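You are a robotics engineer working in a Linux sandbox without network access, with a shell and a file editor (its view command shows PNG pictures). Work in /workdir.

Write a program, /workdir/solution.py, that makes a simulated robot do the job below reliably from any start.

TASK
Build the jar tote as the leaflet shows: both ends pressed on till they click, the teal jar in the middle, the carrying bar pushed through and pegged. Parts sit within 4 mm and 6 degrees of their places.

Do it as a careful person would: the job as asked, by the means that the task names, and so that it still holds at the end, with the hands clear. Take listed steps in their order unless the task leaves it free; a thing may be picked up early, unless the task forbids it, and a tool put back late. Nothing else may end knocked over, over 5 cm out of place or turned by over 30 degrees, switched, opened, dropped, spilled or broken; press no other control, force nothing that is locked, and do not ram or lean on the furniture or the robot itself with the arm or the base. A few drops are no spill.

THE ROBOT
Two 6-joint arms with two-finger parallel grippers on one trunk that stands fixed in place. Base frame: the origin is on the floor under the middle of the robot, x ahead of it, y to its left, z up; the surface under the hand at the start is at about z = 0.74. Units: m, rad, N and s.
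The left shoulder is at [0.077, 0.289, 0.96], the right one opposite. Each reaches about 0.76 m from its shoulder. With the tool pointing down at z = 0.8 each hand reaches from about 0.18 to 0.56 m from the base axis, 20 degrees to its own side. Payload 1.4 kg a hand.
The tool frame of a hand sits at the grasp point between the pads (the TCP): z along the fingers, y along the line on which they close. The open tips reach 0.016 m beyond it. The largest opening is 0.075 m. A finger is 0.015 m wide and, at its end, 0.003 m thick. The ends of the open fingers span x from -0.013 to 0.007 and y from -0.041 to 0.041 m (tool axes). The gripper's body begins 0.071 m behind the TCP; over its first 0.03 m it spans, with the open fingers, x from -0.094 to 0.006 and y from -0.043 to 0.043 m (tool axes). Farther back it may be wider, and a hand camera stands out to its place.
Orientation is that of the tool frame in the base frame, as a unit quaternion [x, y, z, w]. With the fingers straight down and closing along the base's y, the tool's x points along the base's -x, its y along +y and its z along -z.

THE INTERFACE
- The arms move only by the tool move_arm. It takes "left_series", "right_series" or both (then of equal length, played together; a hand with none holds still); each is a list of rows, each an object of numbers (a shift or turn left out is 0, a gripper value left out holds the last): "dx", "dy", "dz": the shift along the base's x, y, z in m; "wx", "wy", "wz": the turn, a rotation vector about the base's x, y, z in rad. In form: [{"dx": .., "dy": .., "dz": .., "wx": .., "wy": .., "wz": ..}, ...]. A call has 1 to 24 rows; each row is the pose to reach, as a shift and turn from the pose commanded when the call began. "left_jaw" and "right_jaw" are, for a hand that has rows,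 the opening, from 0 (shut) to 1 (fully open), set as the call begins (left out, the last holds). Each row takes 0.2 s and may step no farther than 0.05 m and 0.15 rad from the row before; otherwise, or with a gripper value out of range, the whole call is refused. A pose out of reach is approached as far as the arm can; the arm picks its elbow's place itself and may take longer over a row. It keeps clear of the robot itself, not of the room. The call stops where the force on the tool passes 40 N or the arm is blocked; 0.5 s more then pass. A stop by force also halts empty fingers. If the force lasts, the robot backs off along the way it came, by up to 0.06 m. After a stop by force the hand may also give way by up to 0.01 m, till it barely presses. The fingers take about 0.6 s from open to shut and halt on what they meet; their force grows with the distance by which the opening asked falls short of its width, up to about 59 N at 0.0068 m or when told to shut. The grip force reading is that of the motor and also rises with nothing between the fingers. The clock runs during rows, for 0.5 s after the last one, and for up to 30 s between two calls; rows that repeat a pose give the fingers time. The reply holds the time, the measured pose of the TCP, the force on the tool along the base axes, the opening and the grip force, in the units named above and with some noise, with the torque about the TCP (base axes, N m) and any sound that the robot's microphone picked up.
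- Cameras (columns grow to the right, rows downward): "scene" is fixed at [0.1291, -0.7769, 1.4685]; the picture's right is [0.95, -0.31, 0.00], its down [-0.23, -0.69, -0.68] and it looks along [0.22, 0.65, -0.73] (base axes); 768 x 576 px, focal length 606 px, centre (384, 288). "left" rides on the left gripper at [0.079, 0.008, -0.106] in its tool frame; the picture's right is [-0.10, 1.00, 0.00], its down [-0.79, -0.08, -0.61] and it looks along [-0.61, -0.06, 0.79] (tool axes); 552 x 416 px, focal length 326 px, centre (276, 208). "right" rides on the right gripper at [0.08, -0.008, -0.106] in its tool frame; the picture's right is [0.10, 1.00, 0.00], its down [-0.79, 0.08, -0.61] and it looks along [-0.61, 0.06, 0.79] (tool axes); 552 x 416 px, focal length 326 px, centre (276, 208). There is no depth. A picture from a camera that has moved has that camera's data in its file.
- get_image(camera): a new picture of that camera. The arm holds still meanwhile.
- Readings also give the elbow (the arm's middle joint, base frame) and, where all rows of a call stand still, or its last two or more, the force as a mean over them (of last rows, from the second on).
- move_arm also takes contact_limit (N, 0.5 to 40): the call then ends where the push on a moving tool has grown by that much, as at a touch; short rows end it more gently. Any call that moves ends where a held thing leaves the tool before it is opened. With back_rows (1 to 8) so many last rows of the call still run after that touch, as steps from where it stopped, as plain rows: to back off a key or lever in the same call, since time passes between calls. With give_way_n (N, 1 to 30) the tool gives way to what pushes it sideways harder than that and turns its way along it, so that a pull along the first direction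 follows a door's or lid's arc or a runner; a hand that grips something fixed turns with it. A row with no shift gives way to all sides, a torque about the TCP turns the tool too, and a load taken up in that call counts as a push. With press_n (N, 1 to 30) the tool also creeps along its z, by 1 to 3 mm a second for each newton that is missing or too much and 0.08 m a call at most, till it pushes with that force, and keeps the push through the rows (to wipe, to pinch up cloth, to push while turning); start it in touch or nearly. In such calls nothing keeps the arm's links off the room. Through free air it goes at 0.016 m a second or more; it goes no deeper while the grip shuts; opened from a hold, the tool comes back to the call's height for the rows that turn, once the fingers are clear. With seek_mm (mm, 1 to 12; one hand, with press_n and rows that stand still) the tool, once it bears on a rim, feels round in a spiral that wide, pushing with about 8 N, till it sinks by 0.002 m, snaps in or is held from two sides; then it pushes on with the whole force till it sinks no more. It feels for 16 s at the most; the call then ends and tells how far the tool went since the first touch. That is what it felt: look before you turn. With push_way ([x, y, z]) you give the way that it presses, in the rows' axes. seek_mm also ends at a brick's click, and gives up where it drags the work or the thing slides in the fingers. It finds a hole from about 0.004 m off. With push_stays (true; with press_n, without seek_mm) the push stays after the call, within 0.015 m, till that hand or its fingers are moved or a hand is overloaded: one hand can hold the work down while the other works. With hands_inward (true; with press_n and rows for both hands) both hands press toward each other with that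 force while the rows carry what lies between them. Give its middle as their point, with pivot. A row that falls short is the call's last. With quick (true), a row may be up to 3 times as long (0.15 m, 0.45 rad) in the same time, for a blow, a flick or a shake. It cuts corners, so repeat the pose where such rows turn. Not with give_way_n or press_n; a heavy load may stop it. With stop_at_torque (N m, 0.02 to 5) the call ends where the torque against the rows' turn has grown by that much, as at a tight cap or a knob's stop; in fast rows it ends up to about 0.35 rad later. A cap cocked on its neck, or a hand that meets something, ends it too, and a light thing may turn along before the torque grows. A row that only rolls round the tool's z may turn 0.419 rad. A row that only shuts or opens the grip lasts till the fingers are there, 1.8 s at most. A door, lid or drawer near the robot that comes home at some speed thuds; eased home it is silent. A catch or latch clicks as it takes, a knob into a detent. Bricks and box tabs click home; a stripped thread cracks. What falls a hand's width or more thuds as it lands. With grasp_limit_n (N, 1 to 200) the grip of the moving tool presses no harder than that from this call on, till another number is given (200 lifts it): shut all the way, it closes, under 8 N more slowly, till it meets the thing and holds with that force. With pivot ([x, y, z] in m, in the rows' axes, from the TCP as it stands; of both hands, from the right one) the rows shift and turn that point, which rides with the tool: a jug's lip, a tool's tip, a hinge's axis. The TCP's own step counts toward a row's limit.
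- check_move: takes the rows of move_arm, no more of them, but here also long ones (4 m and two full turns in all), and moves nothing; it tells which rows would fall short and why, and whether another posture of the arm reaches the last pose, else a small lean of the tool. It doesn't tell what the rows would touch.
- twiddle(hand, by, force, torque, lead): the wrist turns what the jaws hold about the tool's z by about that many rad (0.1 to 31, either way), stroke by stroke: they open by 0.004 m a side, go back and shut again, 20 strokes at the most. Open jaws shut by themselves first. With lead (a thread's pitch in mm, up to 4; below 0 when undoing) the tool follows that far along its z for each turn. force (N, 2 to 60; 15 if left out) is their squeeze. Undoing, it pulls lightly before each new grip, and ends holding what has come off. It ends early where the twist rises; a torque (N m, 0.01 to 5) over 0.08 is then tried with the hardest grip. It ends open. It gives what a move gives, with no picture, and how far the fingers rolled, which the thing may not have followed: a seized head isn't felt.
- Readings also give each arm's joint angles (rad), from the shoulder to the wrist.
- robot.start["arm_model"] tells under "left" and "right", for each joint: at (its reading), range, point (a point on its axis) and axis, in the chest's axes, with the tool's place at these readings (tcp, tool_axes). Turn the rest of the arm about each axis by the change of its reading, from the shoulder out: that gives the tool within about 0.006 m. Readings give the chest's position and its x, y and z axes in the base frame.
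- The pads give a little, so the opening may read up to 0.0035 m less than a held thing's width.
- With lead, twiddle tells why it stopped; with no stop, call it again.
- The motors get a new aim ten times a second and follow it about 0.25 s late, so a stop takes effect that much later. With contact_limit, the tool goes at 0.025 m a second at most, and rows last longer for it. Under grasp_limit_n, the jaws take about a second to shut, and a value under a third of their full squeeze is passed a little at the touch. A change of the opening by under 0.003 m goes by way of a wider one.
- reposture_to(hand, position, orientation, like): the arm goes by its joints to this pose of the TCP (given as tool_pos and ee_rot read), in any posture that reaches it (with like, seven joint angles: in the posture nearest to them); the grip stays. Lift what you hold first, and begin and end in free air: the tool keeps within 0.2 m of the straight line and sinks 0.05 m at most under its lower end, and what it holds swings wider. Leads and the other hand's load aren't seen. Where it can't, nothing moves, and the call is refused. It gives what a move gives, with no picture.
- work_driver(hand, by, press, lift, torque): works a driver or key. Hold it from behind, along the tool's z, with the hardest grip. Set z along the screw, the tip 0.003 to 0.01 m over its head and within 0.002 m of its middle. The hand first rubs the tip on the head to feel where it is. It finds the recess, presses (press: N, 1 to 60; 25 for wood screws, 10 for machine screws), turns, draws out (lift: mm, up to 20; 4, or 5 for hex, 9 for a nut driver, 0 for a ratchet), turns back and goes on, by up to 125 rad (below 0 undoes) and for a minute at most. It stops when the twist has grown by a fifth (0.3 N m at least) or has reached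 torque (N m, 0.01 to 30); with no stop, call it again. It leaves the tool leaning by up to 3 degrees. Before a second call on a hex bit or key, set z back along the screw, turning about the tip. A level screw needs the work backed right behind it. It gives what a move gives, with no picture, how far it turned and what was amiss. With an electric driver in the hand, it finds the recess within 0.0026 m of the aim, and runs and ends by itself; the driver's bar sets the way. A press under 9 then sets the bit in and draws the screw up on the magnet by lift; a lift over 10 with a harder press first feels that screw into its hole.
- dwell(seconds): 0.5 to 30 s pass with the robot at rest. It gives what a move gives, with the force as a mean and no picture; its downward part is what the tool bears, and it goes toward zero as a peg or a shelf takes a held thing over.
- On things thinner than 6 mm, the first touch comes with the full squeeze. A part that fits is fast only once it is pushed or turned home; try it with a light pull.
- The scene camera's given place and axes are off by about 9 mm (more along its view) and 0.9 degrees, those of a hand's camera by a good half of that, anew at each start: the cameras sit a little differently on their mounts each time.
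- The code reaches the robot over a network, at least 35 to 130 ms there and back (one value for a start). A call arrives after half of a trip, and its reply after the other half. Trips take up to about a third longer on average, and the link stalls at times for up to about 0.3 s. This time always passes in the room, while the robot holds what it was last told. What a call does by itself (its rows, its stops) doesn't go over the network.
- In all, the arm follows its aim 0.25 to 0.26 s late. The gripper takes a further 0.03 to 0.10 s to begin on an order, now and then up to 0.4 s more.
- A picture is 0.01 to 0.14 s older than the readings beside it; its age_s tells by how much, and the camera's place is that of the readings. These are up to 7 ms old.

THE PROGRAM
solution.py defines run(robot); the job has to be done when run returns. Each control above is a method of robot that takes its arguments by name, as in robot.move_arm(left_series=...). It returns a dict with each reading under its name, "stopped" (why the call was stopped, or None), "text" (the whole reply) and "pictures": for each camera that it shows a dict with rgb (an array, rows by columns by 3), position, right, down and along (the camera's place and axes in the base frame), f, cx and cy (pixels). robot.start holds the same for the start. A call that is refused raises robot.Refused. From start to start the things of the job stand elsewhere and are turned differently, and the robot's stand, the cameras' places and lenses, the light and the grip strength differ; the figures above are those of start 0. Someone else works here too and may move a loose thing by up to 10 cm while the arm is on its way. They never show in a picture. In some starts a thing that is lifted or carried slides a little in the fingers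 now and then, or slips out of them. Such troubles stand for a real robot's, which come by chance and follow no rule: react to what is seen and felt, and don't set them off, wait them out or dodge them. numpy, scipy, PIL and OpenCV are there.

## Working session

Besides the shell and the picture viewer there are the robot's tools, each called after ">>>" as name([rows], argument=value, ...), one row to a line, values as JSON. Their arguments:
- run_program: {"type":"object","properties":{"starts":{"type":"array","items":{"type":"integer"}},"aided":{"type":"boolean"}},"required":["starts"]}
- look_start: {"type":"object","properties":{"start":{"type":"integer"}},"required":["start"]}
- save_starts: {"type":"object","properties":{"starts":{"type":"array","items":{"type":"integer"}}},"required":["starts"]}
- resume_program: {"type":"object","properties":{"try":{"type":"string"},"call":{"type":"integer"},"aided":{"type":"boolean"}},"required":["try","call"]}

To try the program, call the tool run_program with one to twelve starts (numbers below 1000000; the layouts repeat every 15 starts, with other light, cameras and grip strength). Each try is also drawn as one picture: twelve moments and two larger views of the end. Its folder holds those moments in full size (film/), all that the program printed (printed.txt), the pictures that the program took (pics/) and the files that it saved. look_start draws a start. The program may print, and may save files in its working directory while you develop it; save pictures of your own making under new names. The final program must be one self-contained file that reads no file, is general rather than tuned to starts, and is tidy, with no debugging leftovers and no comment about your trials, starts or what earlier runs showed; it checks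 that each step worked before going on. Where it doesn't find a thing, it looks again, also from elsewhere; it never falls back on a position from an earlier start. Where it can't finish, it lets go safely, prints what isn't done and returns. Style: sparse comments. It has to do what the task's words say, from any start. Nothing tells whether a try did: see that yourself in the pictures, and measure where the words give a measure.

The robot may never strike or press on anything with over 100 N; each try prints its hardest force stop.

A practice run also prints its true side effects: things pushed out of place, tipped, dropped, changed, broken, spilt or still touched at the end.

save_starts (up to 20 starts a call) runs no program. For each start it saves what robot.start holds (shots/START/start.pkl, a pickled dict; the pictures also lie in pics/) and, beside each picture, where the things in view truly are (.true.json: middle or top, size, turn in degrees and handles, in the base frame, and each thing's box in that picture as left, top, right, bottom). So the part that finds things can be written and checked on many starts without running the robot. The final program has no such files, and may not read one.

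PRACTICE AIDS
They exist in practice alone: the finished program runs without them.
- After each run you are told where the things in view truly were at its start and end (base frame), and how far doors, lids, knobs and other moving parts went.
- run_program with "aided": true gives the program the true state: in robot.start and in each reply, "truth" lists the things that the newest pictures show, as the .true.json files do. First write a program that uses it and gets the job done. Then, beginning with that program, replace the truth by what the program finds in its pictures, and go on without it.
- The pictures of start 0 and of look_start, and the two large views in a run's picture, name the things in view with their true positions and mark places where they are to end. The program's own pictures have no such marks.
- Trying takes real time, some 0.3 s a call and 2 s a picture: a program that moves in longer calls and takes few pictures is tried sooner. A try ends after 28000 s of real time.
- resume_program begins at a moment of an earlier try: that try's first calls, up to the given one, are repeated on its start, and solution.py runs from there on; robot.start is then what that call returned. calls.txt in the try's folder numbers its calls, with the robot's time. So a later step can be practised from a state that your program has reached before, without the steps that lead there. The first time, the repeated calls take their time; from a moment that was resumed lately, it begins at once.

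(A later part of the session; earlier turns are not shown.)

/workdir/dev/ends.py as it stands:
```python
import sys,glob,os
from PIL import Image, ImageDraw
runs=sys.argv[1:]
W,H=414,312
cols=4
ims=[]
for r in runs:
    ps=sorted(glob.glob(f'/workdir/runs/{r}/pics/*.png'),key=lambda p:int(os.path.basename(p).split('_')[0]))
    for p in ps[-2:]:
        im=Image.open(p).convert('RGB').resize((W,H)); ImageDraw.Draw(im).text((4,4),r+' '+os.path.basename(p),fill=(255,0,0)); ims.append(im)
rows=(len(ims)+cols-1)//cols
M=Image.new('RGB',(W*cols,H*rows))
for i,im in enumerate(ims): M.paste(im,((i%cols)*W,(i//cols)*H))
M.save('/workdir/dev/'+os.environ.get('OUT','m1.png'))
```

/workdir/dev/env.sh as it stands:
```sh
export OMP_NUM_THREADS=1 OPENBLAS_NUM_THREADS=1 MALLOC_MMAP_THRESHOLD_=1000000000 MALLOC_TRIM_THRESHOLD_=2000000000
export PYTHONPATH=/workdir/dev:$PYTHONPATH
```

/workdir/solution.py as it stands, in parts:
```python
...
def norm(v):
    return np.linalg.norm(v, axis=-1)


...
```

View /workdir/dev/m1.png

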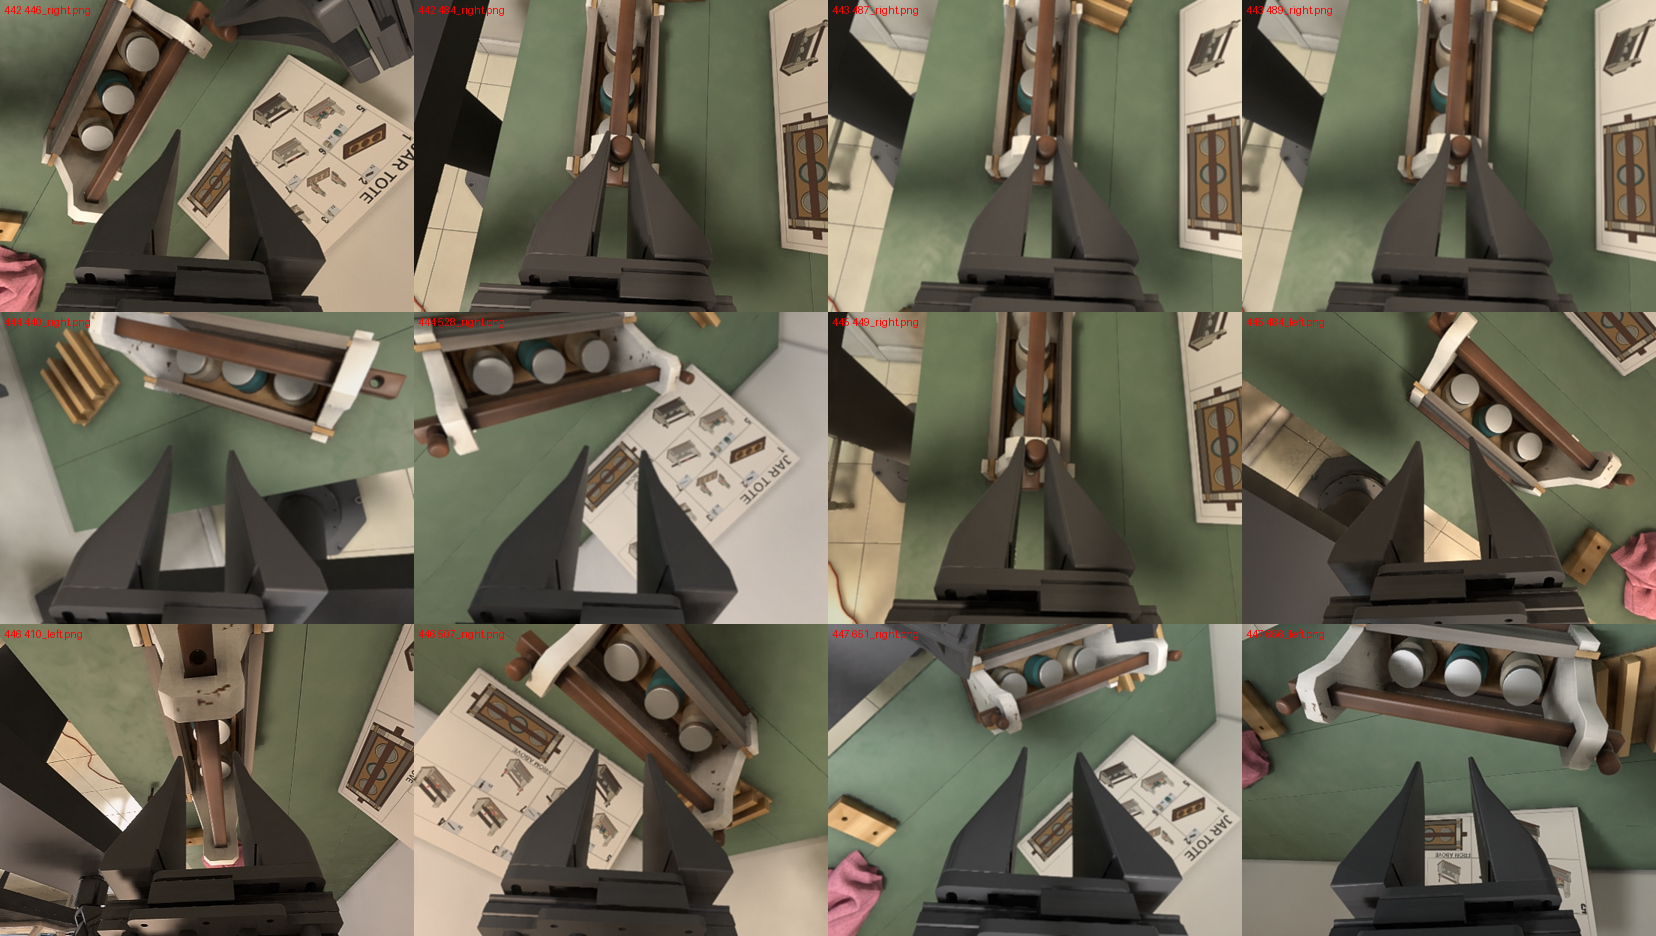

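View /workdir/dev/m2.png

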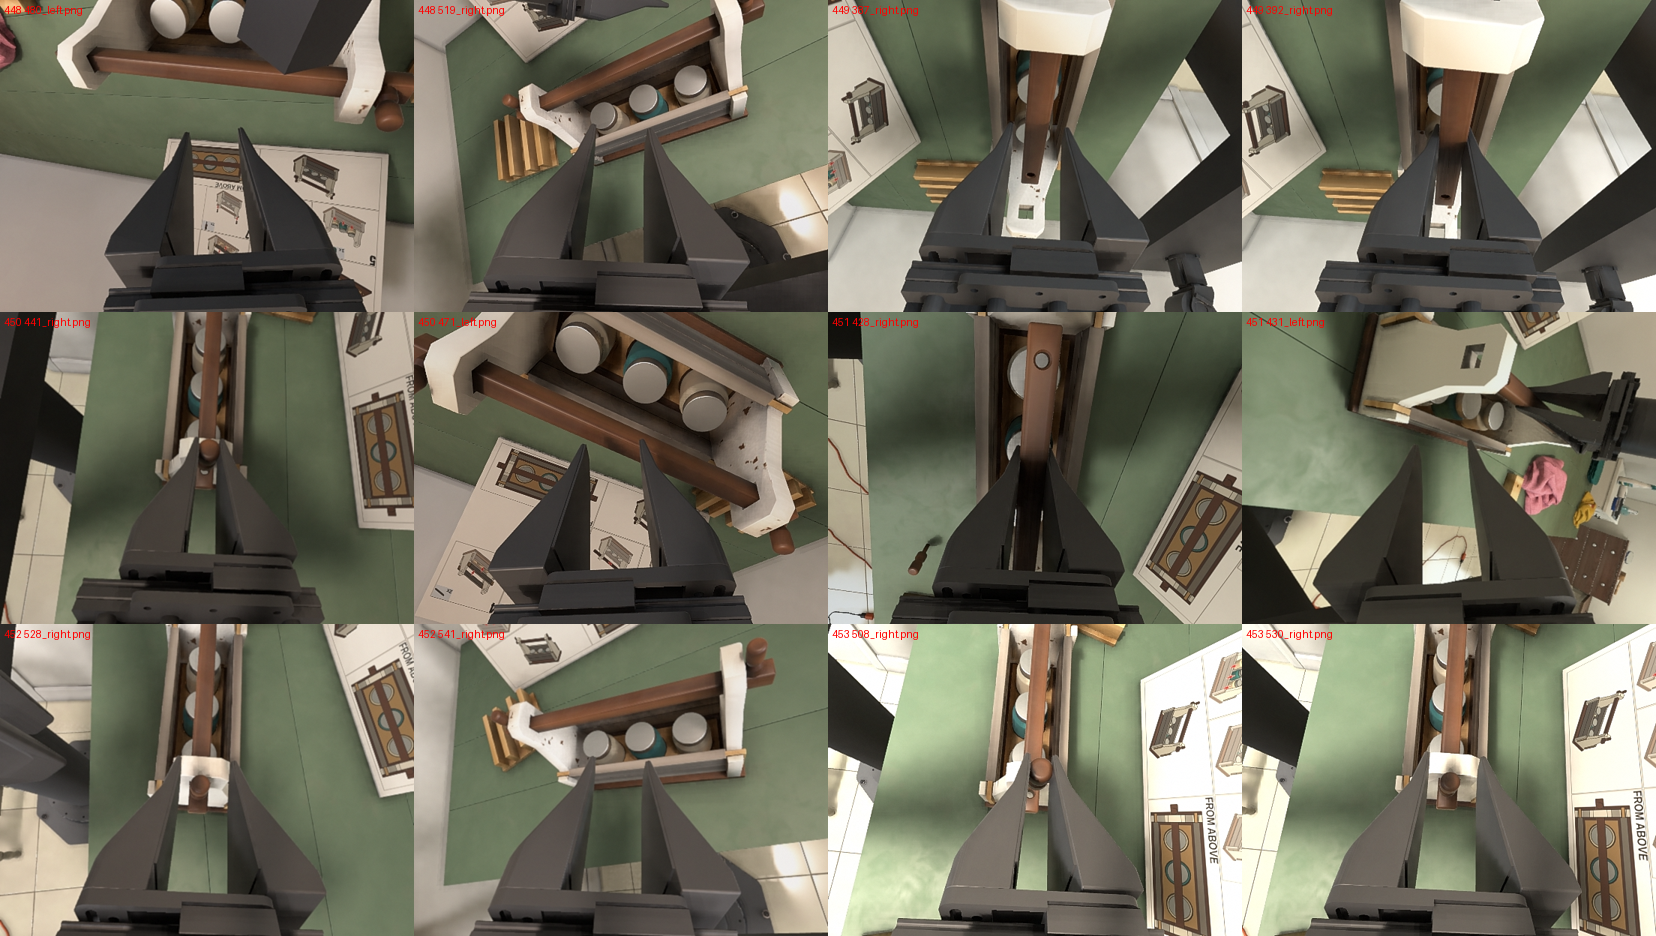

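```bash
cd /workdir/dev; . ./env.sh; cat bycall.py; OUT=m2.png python ends.py 073_start442 073_start443; ls ../runs/073_start447/pics/*.png | xargs -n1 basename | tr '\n' ' ' | sed 's/\.png//g; s/_left/L/g; s/_right/R/g; s/_scene/S/g'
```

```text
"bycall.py run size c1 c2 : the program's pictures between these call numbers"
import sys,glob,cv2,numpy as np
run=sys.argv[1]; size=int(sys.argv[2])
fs=sorted((int(f.split('/')[-1].split('_')[0]),f) for f in glob.glob(f'/workdir/runs/{run}/pics/*.png'))
fs=[f for n,f in fs if n]
calls=[l.split() for l in open(f'/workdir/runs/{run}/calls.txt') if 'get_image' in l]
print(len(fs),len(calls)); ims=[]
for c,f in zip(calls,fs):
    if int(sys.argv[3])<=int(c[0])<=int(sys.argv[4]):
        im=cv2.imread(f)
        if 'scene' not in f: im=im[::-1,::-1]
        im=cv2.resize(im,(size,size*3//4),interpolation=cv2.INTER_AREA).copy(); cv2.putText(im,c[0]+' '+c[1]+' '+f.split('/')[-1][:-4],(4,14),0,.45,(0,255,255),1); ims.append(im)
k=max(1,min(len(ims),1700//size))
while len(ims)%k: ims.append(ims[0]*0)
cv2.imwrite('/workdir/dev/m1.png',np.vstack([np.hstack(ims[i:i+k]) for i in range(0,len(ims),k)]))
000L 000R 000S 004R 006R 009R 010S 013R 015R 018R 022L 024L 027L 029L 032L 034L 038L 040L 050L 053L 057L 060L 065L 070L 072L 077L 083L 090L 095L 098L 102L 107L 110L 114L 117L 124L 129L 131L 136L 141L 143L 145L 148L 151L 155L 159L 163L 165L 169L 173L 175L 177L 179L 183L 185L 189L 192L 194L 199L 203L 205L 207L 209L 212L 214L 219L 222L 224L 229L 232L 234L 236L 238L 242L 244L 248L 254R 256R 261R 264R 267R 271R 273R 275R 276R 279L 281L 284L 287L 291R 292L 297R 299R 305R 308R 310R 312R 314R 319R 323R 325R 332R 336R 338R 340R 342R 346R 349R 355L 357L 365L 369L 372R 376R 378R 381R 391L 393L 394L 395L 396L 399L 401L 402L 403L 404L 410L 415L 419L 421L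 426L 431L 433L 436R 439R 445R 447R 449R 453L 454R 457R 463R 468R 470R 472L 473R 475R 482R 486R 488R 490R 492R 496L 497R 502R 504R 507R 509R 513R 515R 518R 519R 522R 525L 528L 537L 540L 542R 543L 547L 549L 552L 555L 560L 564R 565L 568R 573L 575L 579L 583L 585L 588R 590R 593R 595R 597R 601L 602R 604L 609R 612R 616R 619R 621R 624L 632L 635L 638L 640L 642L 647R 648L 651R 656L 660R 
```

View /workdir/dev/m2.png

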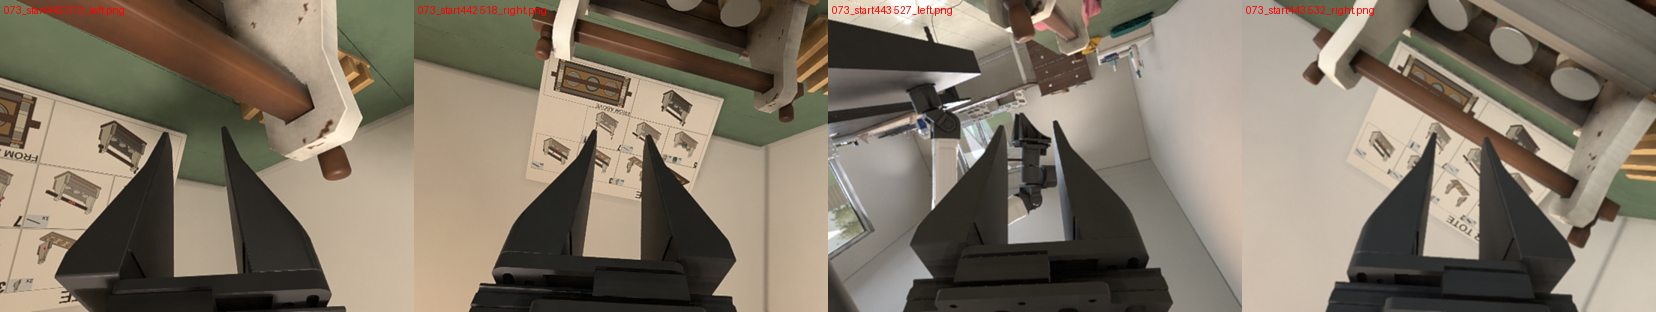

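```bash
cd /workdir/dev; . ./env.sh; python bycall.py 073_start447 280 392 490
```

```text
203 203
```

View /workdir/dev/m1.png

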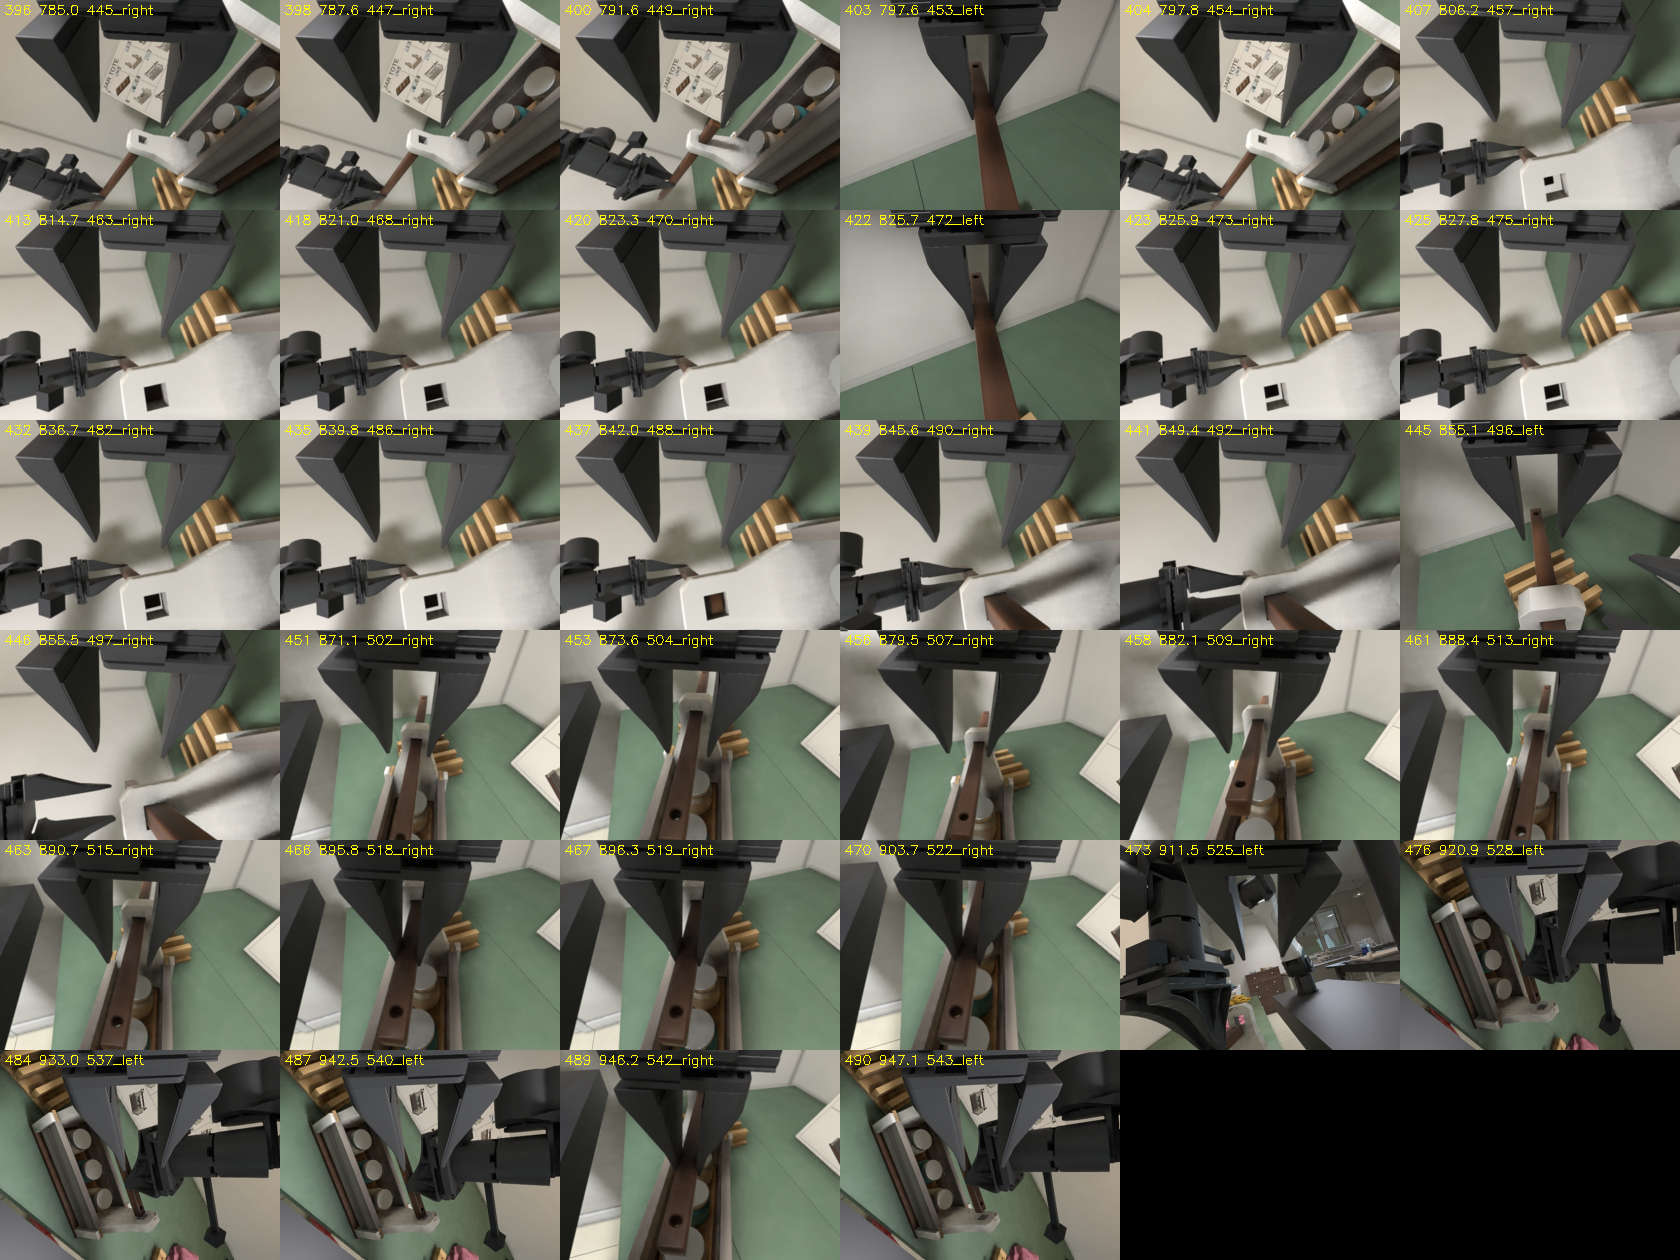

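```bash
cd /workdir/dev; . ./env.sh; python bycall.py 073_start447 280 300 394; sed -n 325,350p ../runs/073_start447/calls.txt | tr '\n' ';'
```

```text
203 203
325 631.3 s move_arm;326 633.6 s move_arm;327 633.7 s get_image;328 639.5 s move_arm;329 643.1 s move_arm;330 643.1 s get_image;331 645.3 s move_arm;332 645.4 s get_image;333 650.6 s move_arm;334 655.0 s move_arm;335 655.0 s get_image;336 657.3 s move_arm;337 659.3 s move_arm;338 664.0 s move_arm;339 665.6 s move_arm;340 671.1 s move_arm;341 675.8 s move_arm;342 680.4 s move_arm;343 682.2 s move_arm;344 682.3 s get_image;345 685.0 s move_arm;346 685.1 s get_image;347 685.3 s get_image;348 685.5 s get_image;349 685.8 s get_image;350 689.8 s move_arm;
```

View /workdir/dev/m1.png

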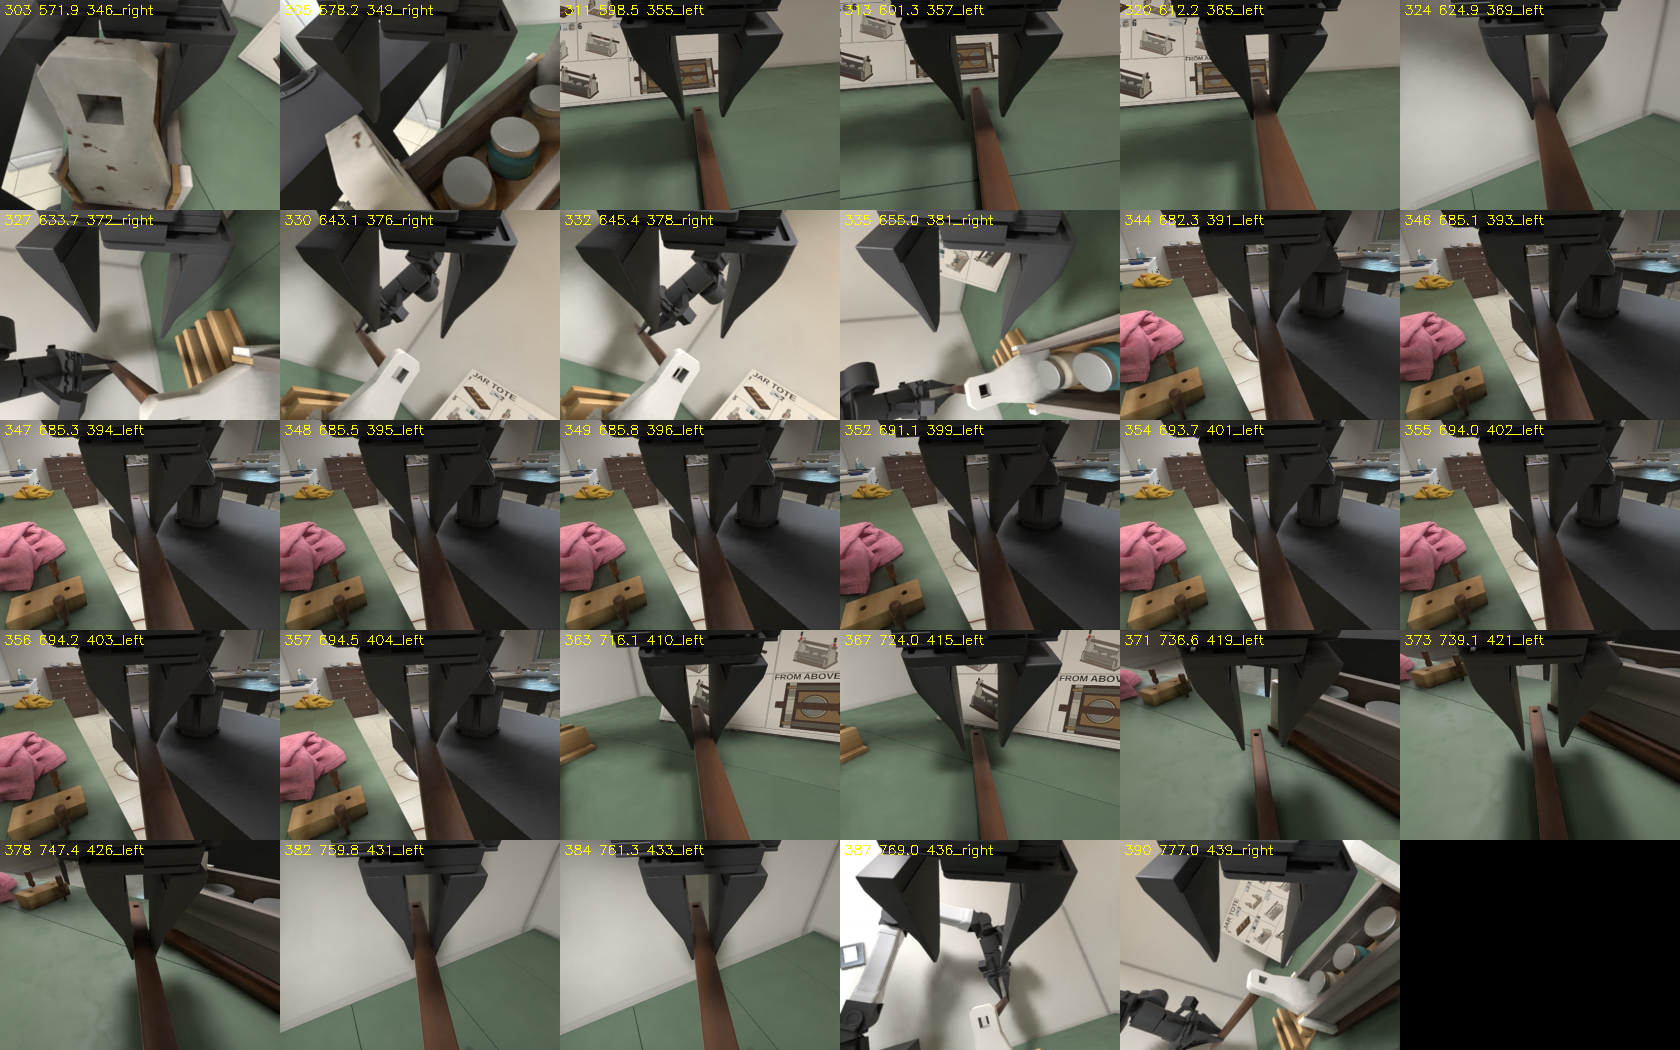

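```bash
cd /workdir/dev; . ./env.sh; python bycall.py 073_start447 240 24 135; cp m1.png m2.png; python bycall.py 073_start447 420 466 505
```

```text
203 203
203 203
```

View /workdir/dev/m2.png

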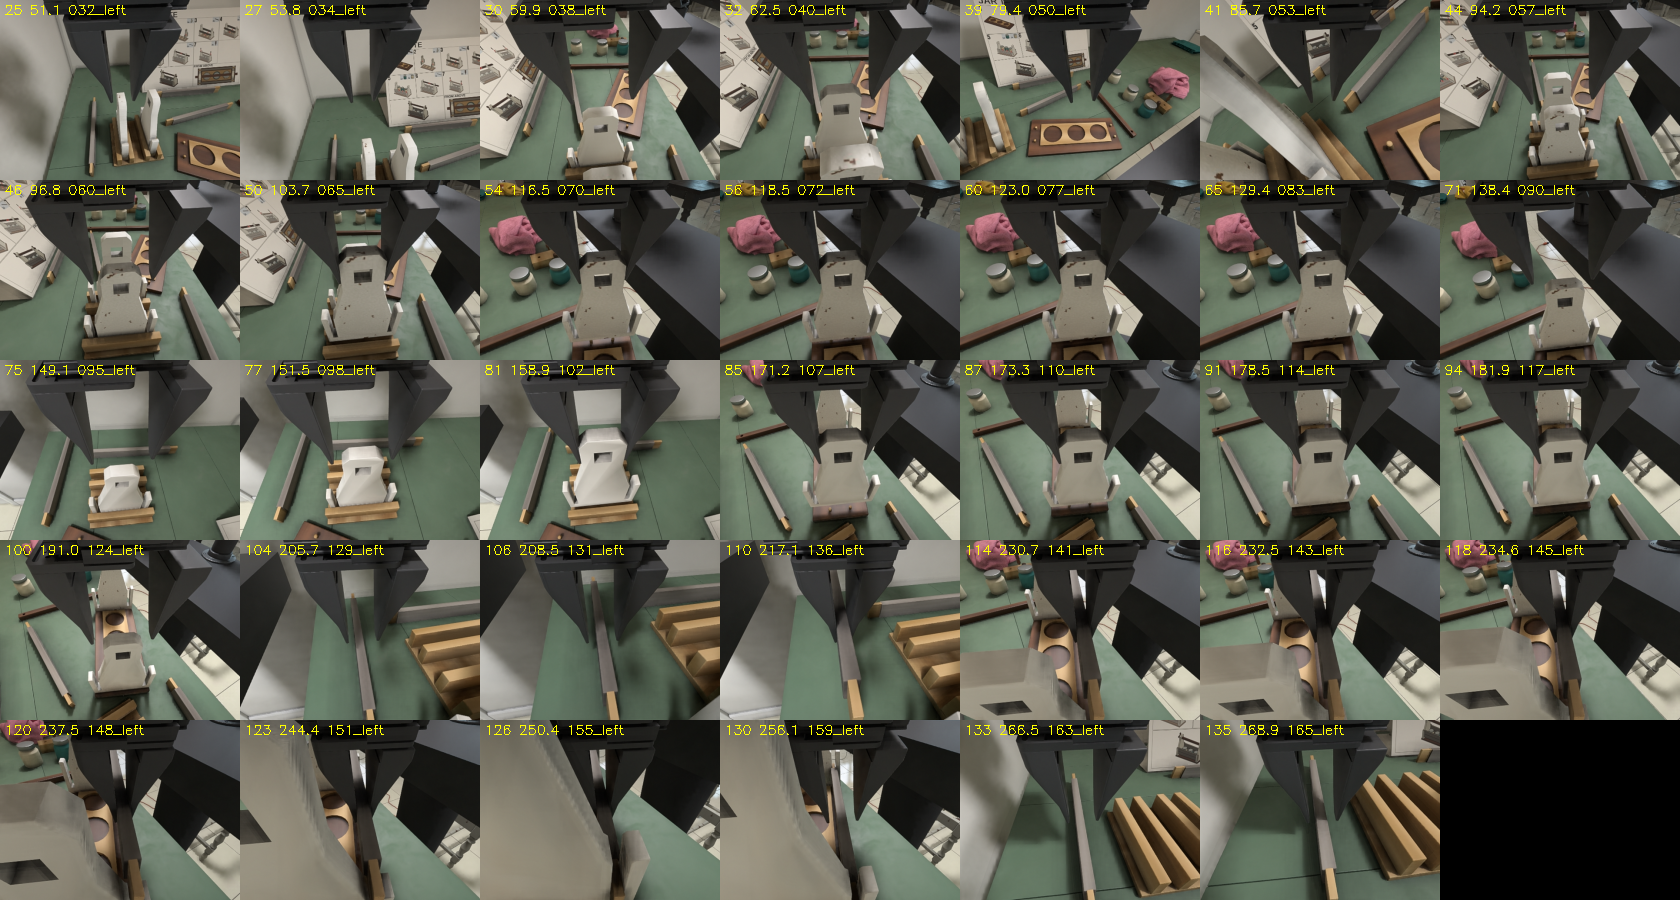

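View /workdir/dev/m1.png

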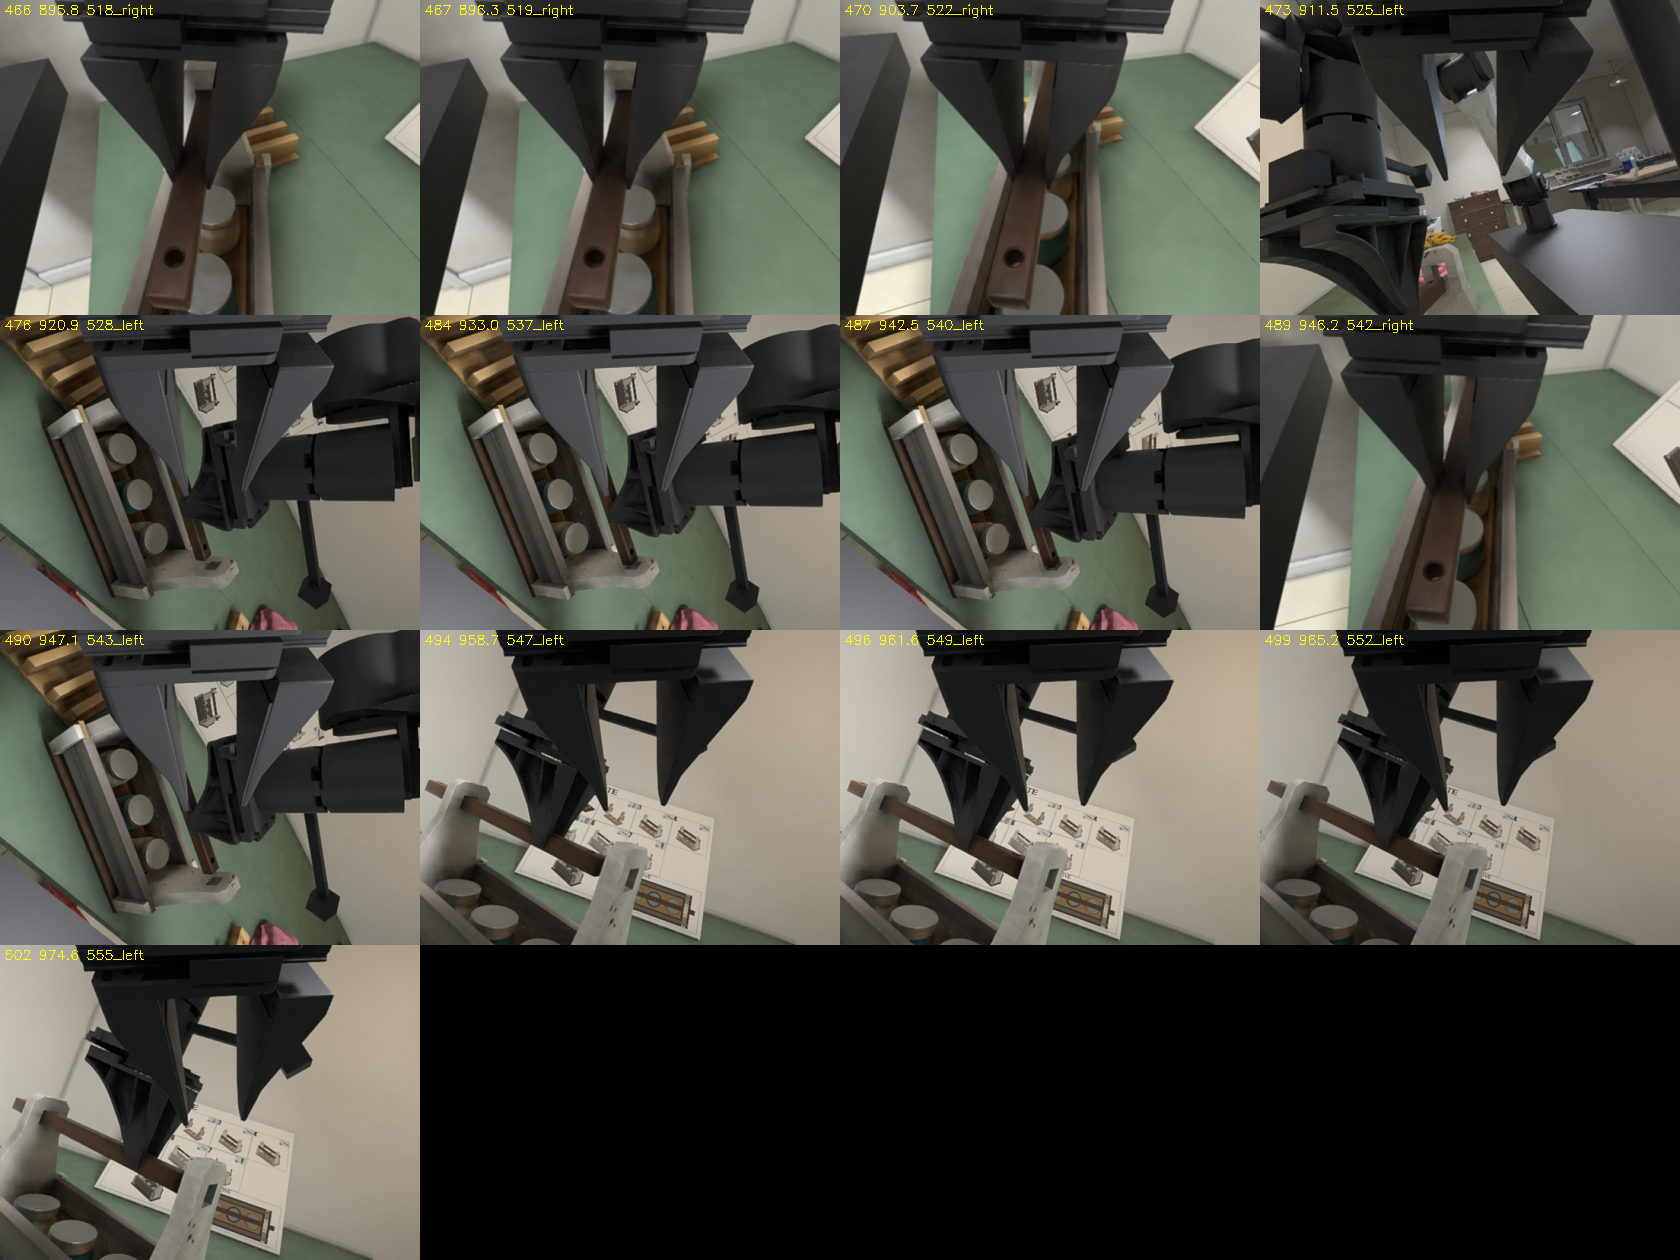

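```bash
cd /workdir; python - <<'E'
import numpy as np
# floor x y turn | pegs | slats (x y turn) | jars | bar | ends, mm, from the run's report
D={
442:"368 15 -88|364 145|325 14 -88,411 17 -88,410 17 -88,325 12 -88|369 -53,367 14,365 84|368 15 -88|364 130 92,372 -100 -88",
443:"434 -69 -87|440 -200,428 62|391 -71 93,391 -71 93|431 -1,432 -68|434 -69 -87|428 46 -87,440 -184 -87",
444:"425 -77 -125|500 31,349 -184|460 -101 55,459 -102 -125,389 -51 -125,389 -52 -125|425 -76,463 -19|425 -77 -125|491 18 -125,359 -171 -126",
445:"422 -77 -91|425 54,421 -209|465 -77 89,378 -76 -91,465 -77 -91,379 -76 -91|423 -9,422 -76,420 -143|423 -78 -91|420 -192 -91,424 38 -91",
446:"401 33 -97|417 163,386 -98|358 38 83,444 28 -97,443 28 83,358 37 -97|409 100,401 32,392 -36|401 32 -97|415 147 -97,387 -82 -97",
447:"309 51 -112|259 -70,360 172|269 68 -112,349 35 -112,269 67 -112,349 35 68|335 114,310 51,284 -11|309 51 -112|265 -55 -112,353 158 68",
448:"413 -52 -96|399 -182,427 78|455 -56 84,455 -56 -96,370 -47 84,370 -47 -96|419 15,413 -52,405 -120|413 -52 -96|424 62 -96,401 -166 -96",
449:"421 -78 -90|420 53,421 -210|464 -78 90,464 -78 90,378 -79 90,378 -79 90|420 -11,420 -79,420 -147|420 -78 -90|421 37 -90,422 -193 -90",
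450:"384 -24 -91|387 107,382 -155|427 -24 -91,341 -22 -91,427 -25 -91,341 -24 -91|386 46,384 -22,383 -91|384 -23 -91|385 91 -91,382 -139 -91",
451:"438 -75 -82|422 55,455 -206|481 -69 -82,395 -80 -82,481 -69 98,396 -81 -82|448 -143,437 -75,428 -8|438 -76 -83|454 -189 -82,423 39 -82",
452:"411 -65 -98|428 65,392 -194|454 -71 -98,454 -70 -98,368 -59 -98,368 -59 -98|402 -131,411 -65,421 3|410 -65 -98|427 49 -98,395 -179 -98",
453:"452 -68 -87|447 63,456 -198|409 -70 -87,494 -65 -87,494 -65 93,409 -70 -87|449 0,451 -66,455 -135|452 -67 92|447 47 -87,457 -183 -88"}
G=[[(132,0)],[(0,43)],[(0,0),(68,0)],[(0,0)],[(115,0)]]
for s,t in D.items():
    g=[[np.array(p.split(),float) for p in x.split(',')] for x in t.split('|')]; f=g[0][0]; a=np.radians(f[2])
    R=np.array([[np.cos(a),np.sin(a)],[-np.sin(a),np.cos(a)]])
    off=[max(min(np.linalg.norm(abs(R@(p[:2]-f[:2]))-q) for q in goals) for p in ps) for ps,goals in zip(g[1:],G)]
    print(s,np.round(off,1),'deg',max(abs((p[2]-f[2]+90)%180-90) for ps in g[1:] for p in ps if len(p)>2))
E
cmp solution.py final_073.py && cmp solution.py runs/073_start453/solution.py && echo "solution.py is the tested file"; head -3 solution.py; tail -8 solution.py; grep -niE "start [0-9]|trial|earlier run|debug|TODO" solution.py
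```

```text
442 [2.  1.5 1.4 0.  0.1] deg 0.0
443 [1.2 0.3 2.2 0.  0.2] deg 0.0
444 [1.2 1.5 2.5 0.  0.8] deg 1.0
445 [1.3 1.  2.1 1.4 0. ] deg 0.0
446 [1.1 1.3 1.7 1.  0.9] deg 0.0
447 [2.1 0.9 1.2 0.  1.1] deg 0.0
448 [1.3 0.9 1.3 0.  1.1] deg 0.0
449 [1.4 1.  1.4 1.  1. ] deg 0.0
450 [1.2 1.2 2.2 1.  1. ] deg 0.0
451 [2.5 1.1 1.  1.  1. ] deg 1.0
452 [1.8 1.1 1.4 1.  0.1] deg 0.0
453 [3.4 1.2 2.2 1.  1. ] deg 1.0
solution.py is the tested file
"""Builds the jar tote: ends, slats, jars, carrying bar and pegs, each steered by the cameras."""
import functools
import itertools
                        if part.site and part.kind != "bar" and not part.site.holds(part, 4 * MM)]


def run(robot):
    job = Job(robot)
    job.work()
    undone = job.undone()
    print("Not done: " + ", ".join(undone) if undone else "The tote is built.")
1681:            trial = Thing(kind, shape, place)
1682:            leaning = kind in GRASPS and not sunk and (effort > 1 or (effort and self.crowded(trial)))
1683:            if self.taken(trial, world.all(kind) if leaning else world.things):
1685:            blockers, fits = world.stage(trial, eye, parts)[2], []
1687:                own = adjoint(inv(eye)) @ trial.sway() @ leeway(kind, place, askew) * (0.05 if sunk else 1)
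1691:            trial.place, share = eye @ fit.pose, fit.count / view.whole(shape, fit.pose) + 0.3 * sunk
1695:            merit -= 0.1 * any(norm(trial.middle() - spot) < 0.025 for name, spot in self.mirages if name == kind)
1696:            absurd = leaning and (lowest(shape, trial.place) < TABLE - 0.015 or (kind == "peg" and world.in_tote(trial)))
1698:                    and self.surroundings(view, eye, trial, blockers) > (0.6 if leaning else 0.3)):
1702:    def crowded(self, trial):
1703:        return self.world.spare(carry(trial.pose(), trial.shape.probes), np.zeros(48), [trial]).min() < 0.02
1705:    def taken(self, trial, things):
1706:        return any(thing.shape.radius > 0.6 * trial.shape.radius and overlap(trial, thing) for thing in things)
1708:    def surroundings(self, view, eye, trial, blockers):
1710:        ring = carry(trial.pose(), trial.shape.probes) + circle(0.012, 0, sides=48)
1712:        X = X[view.sees(X, (blockers[0] + [(trial.shape, inv(eye) @ trial.pose(), MM)], blockers[1]))]
1718:            trial = Thing(kind, SHAPES[kind], camera.pose() @ sighting.pose)
1720:            if weak or len(world.all(kind)) == STOCK.get(kind) or self.taken(trial, world.things):
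1722:            for smaller in [thing for thing in world.things if overlap(trial, thing) and thing.parent is None]:
```

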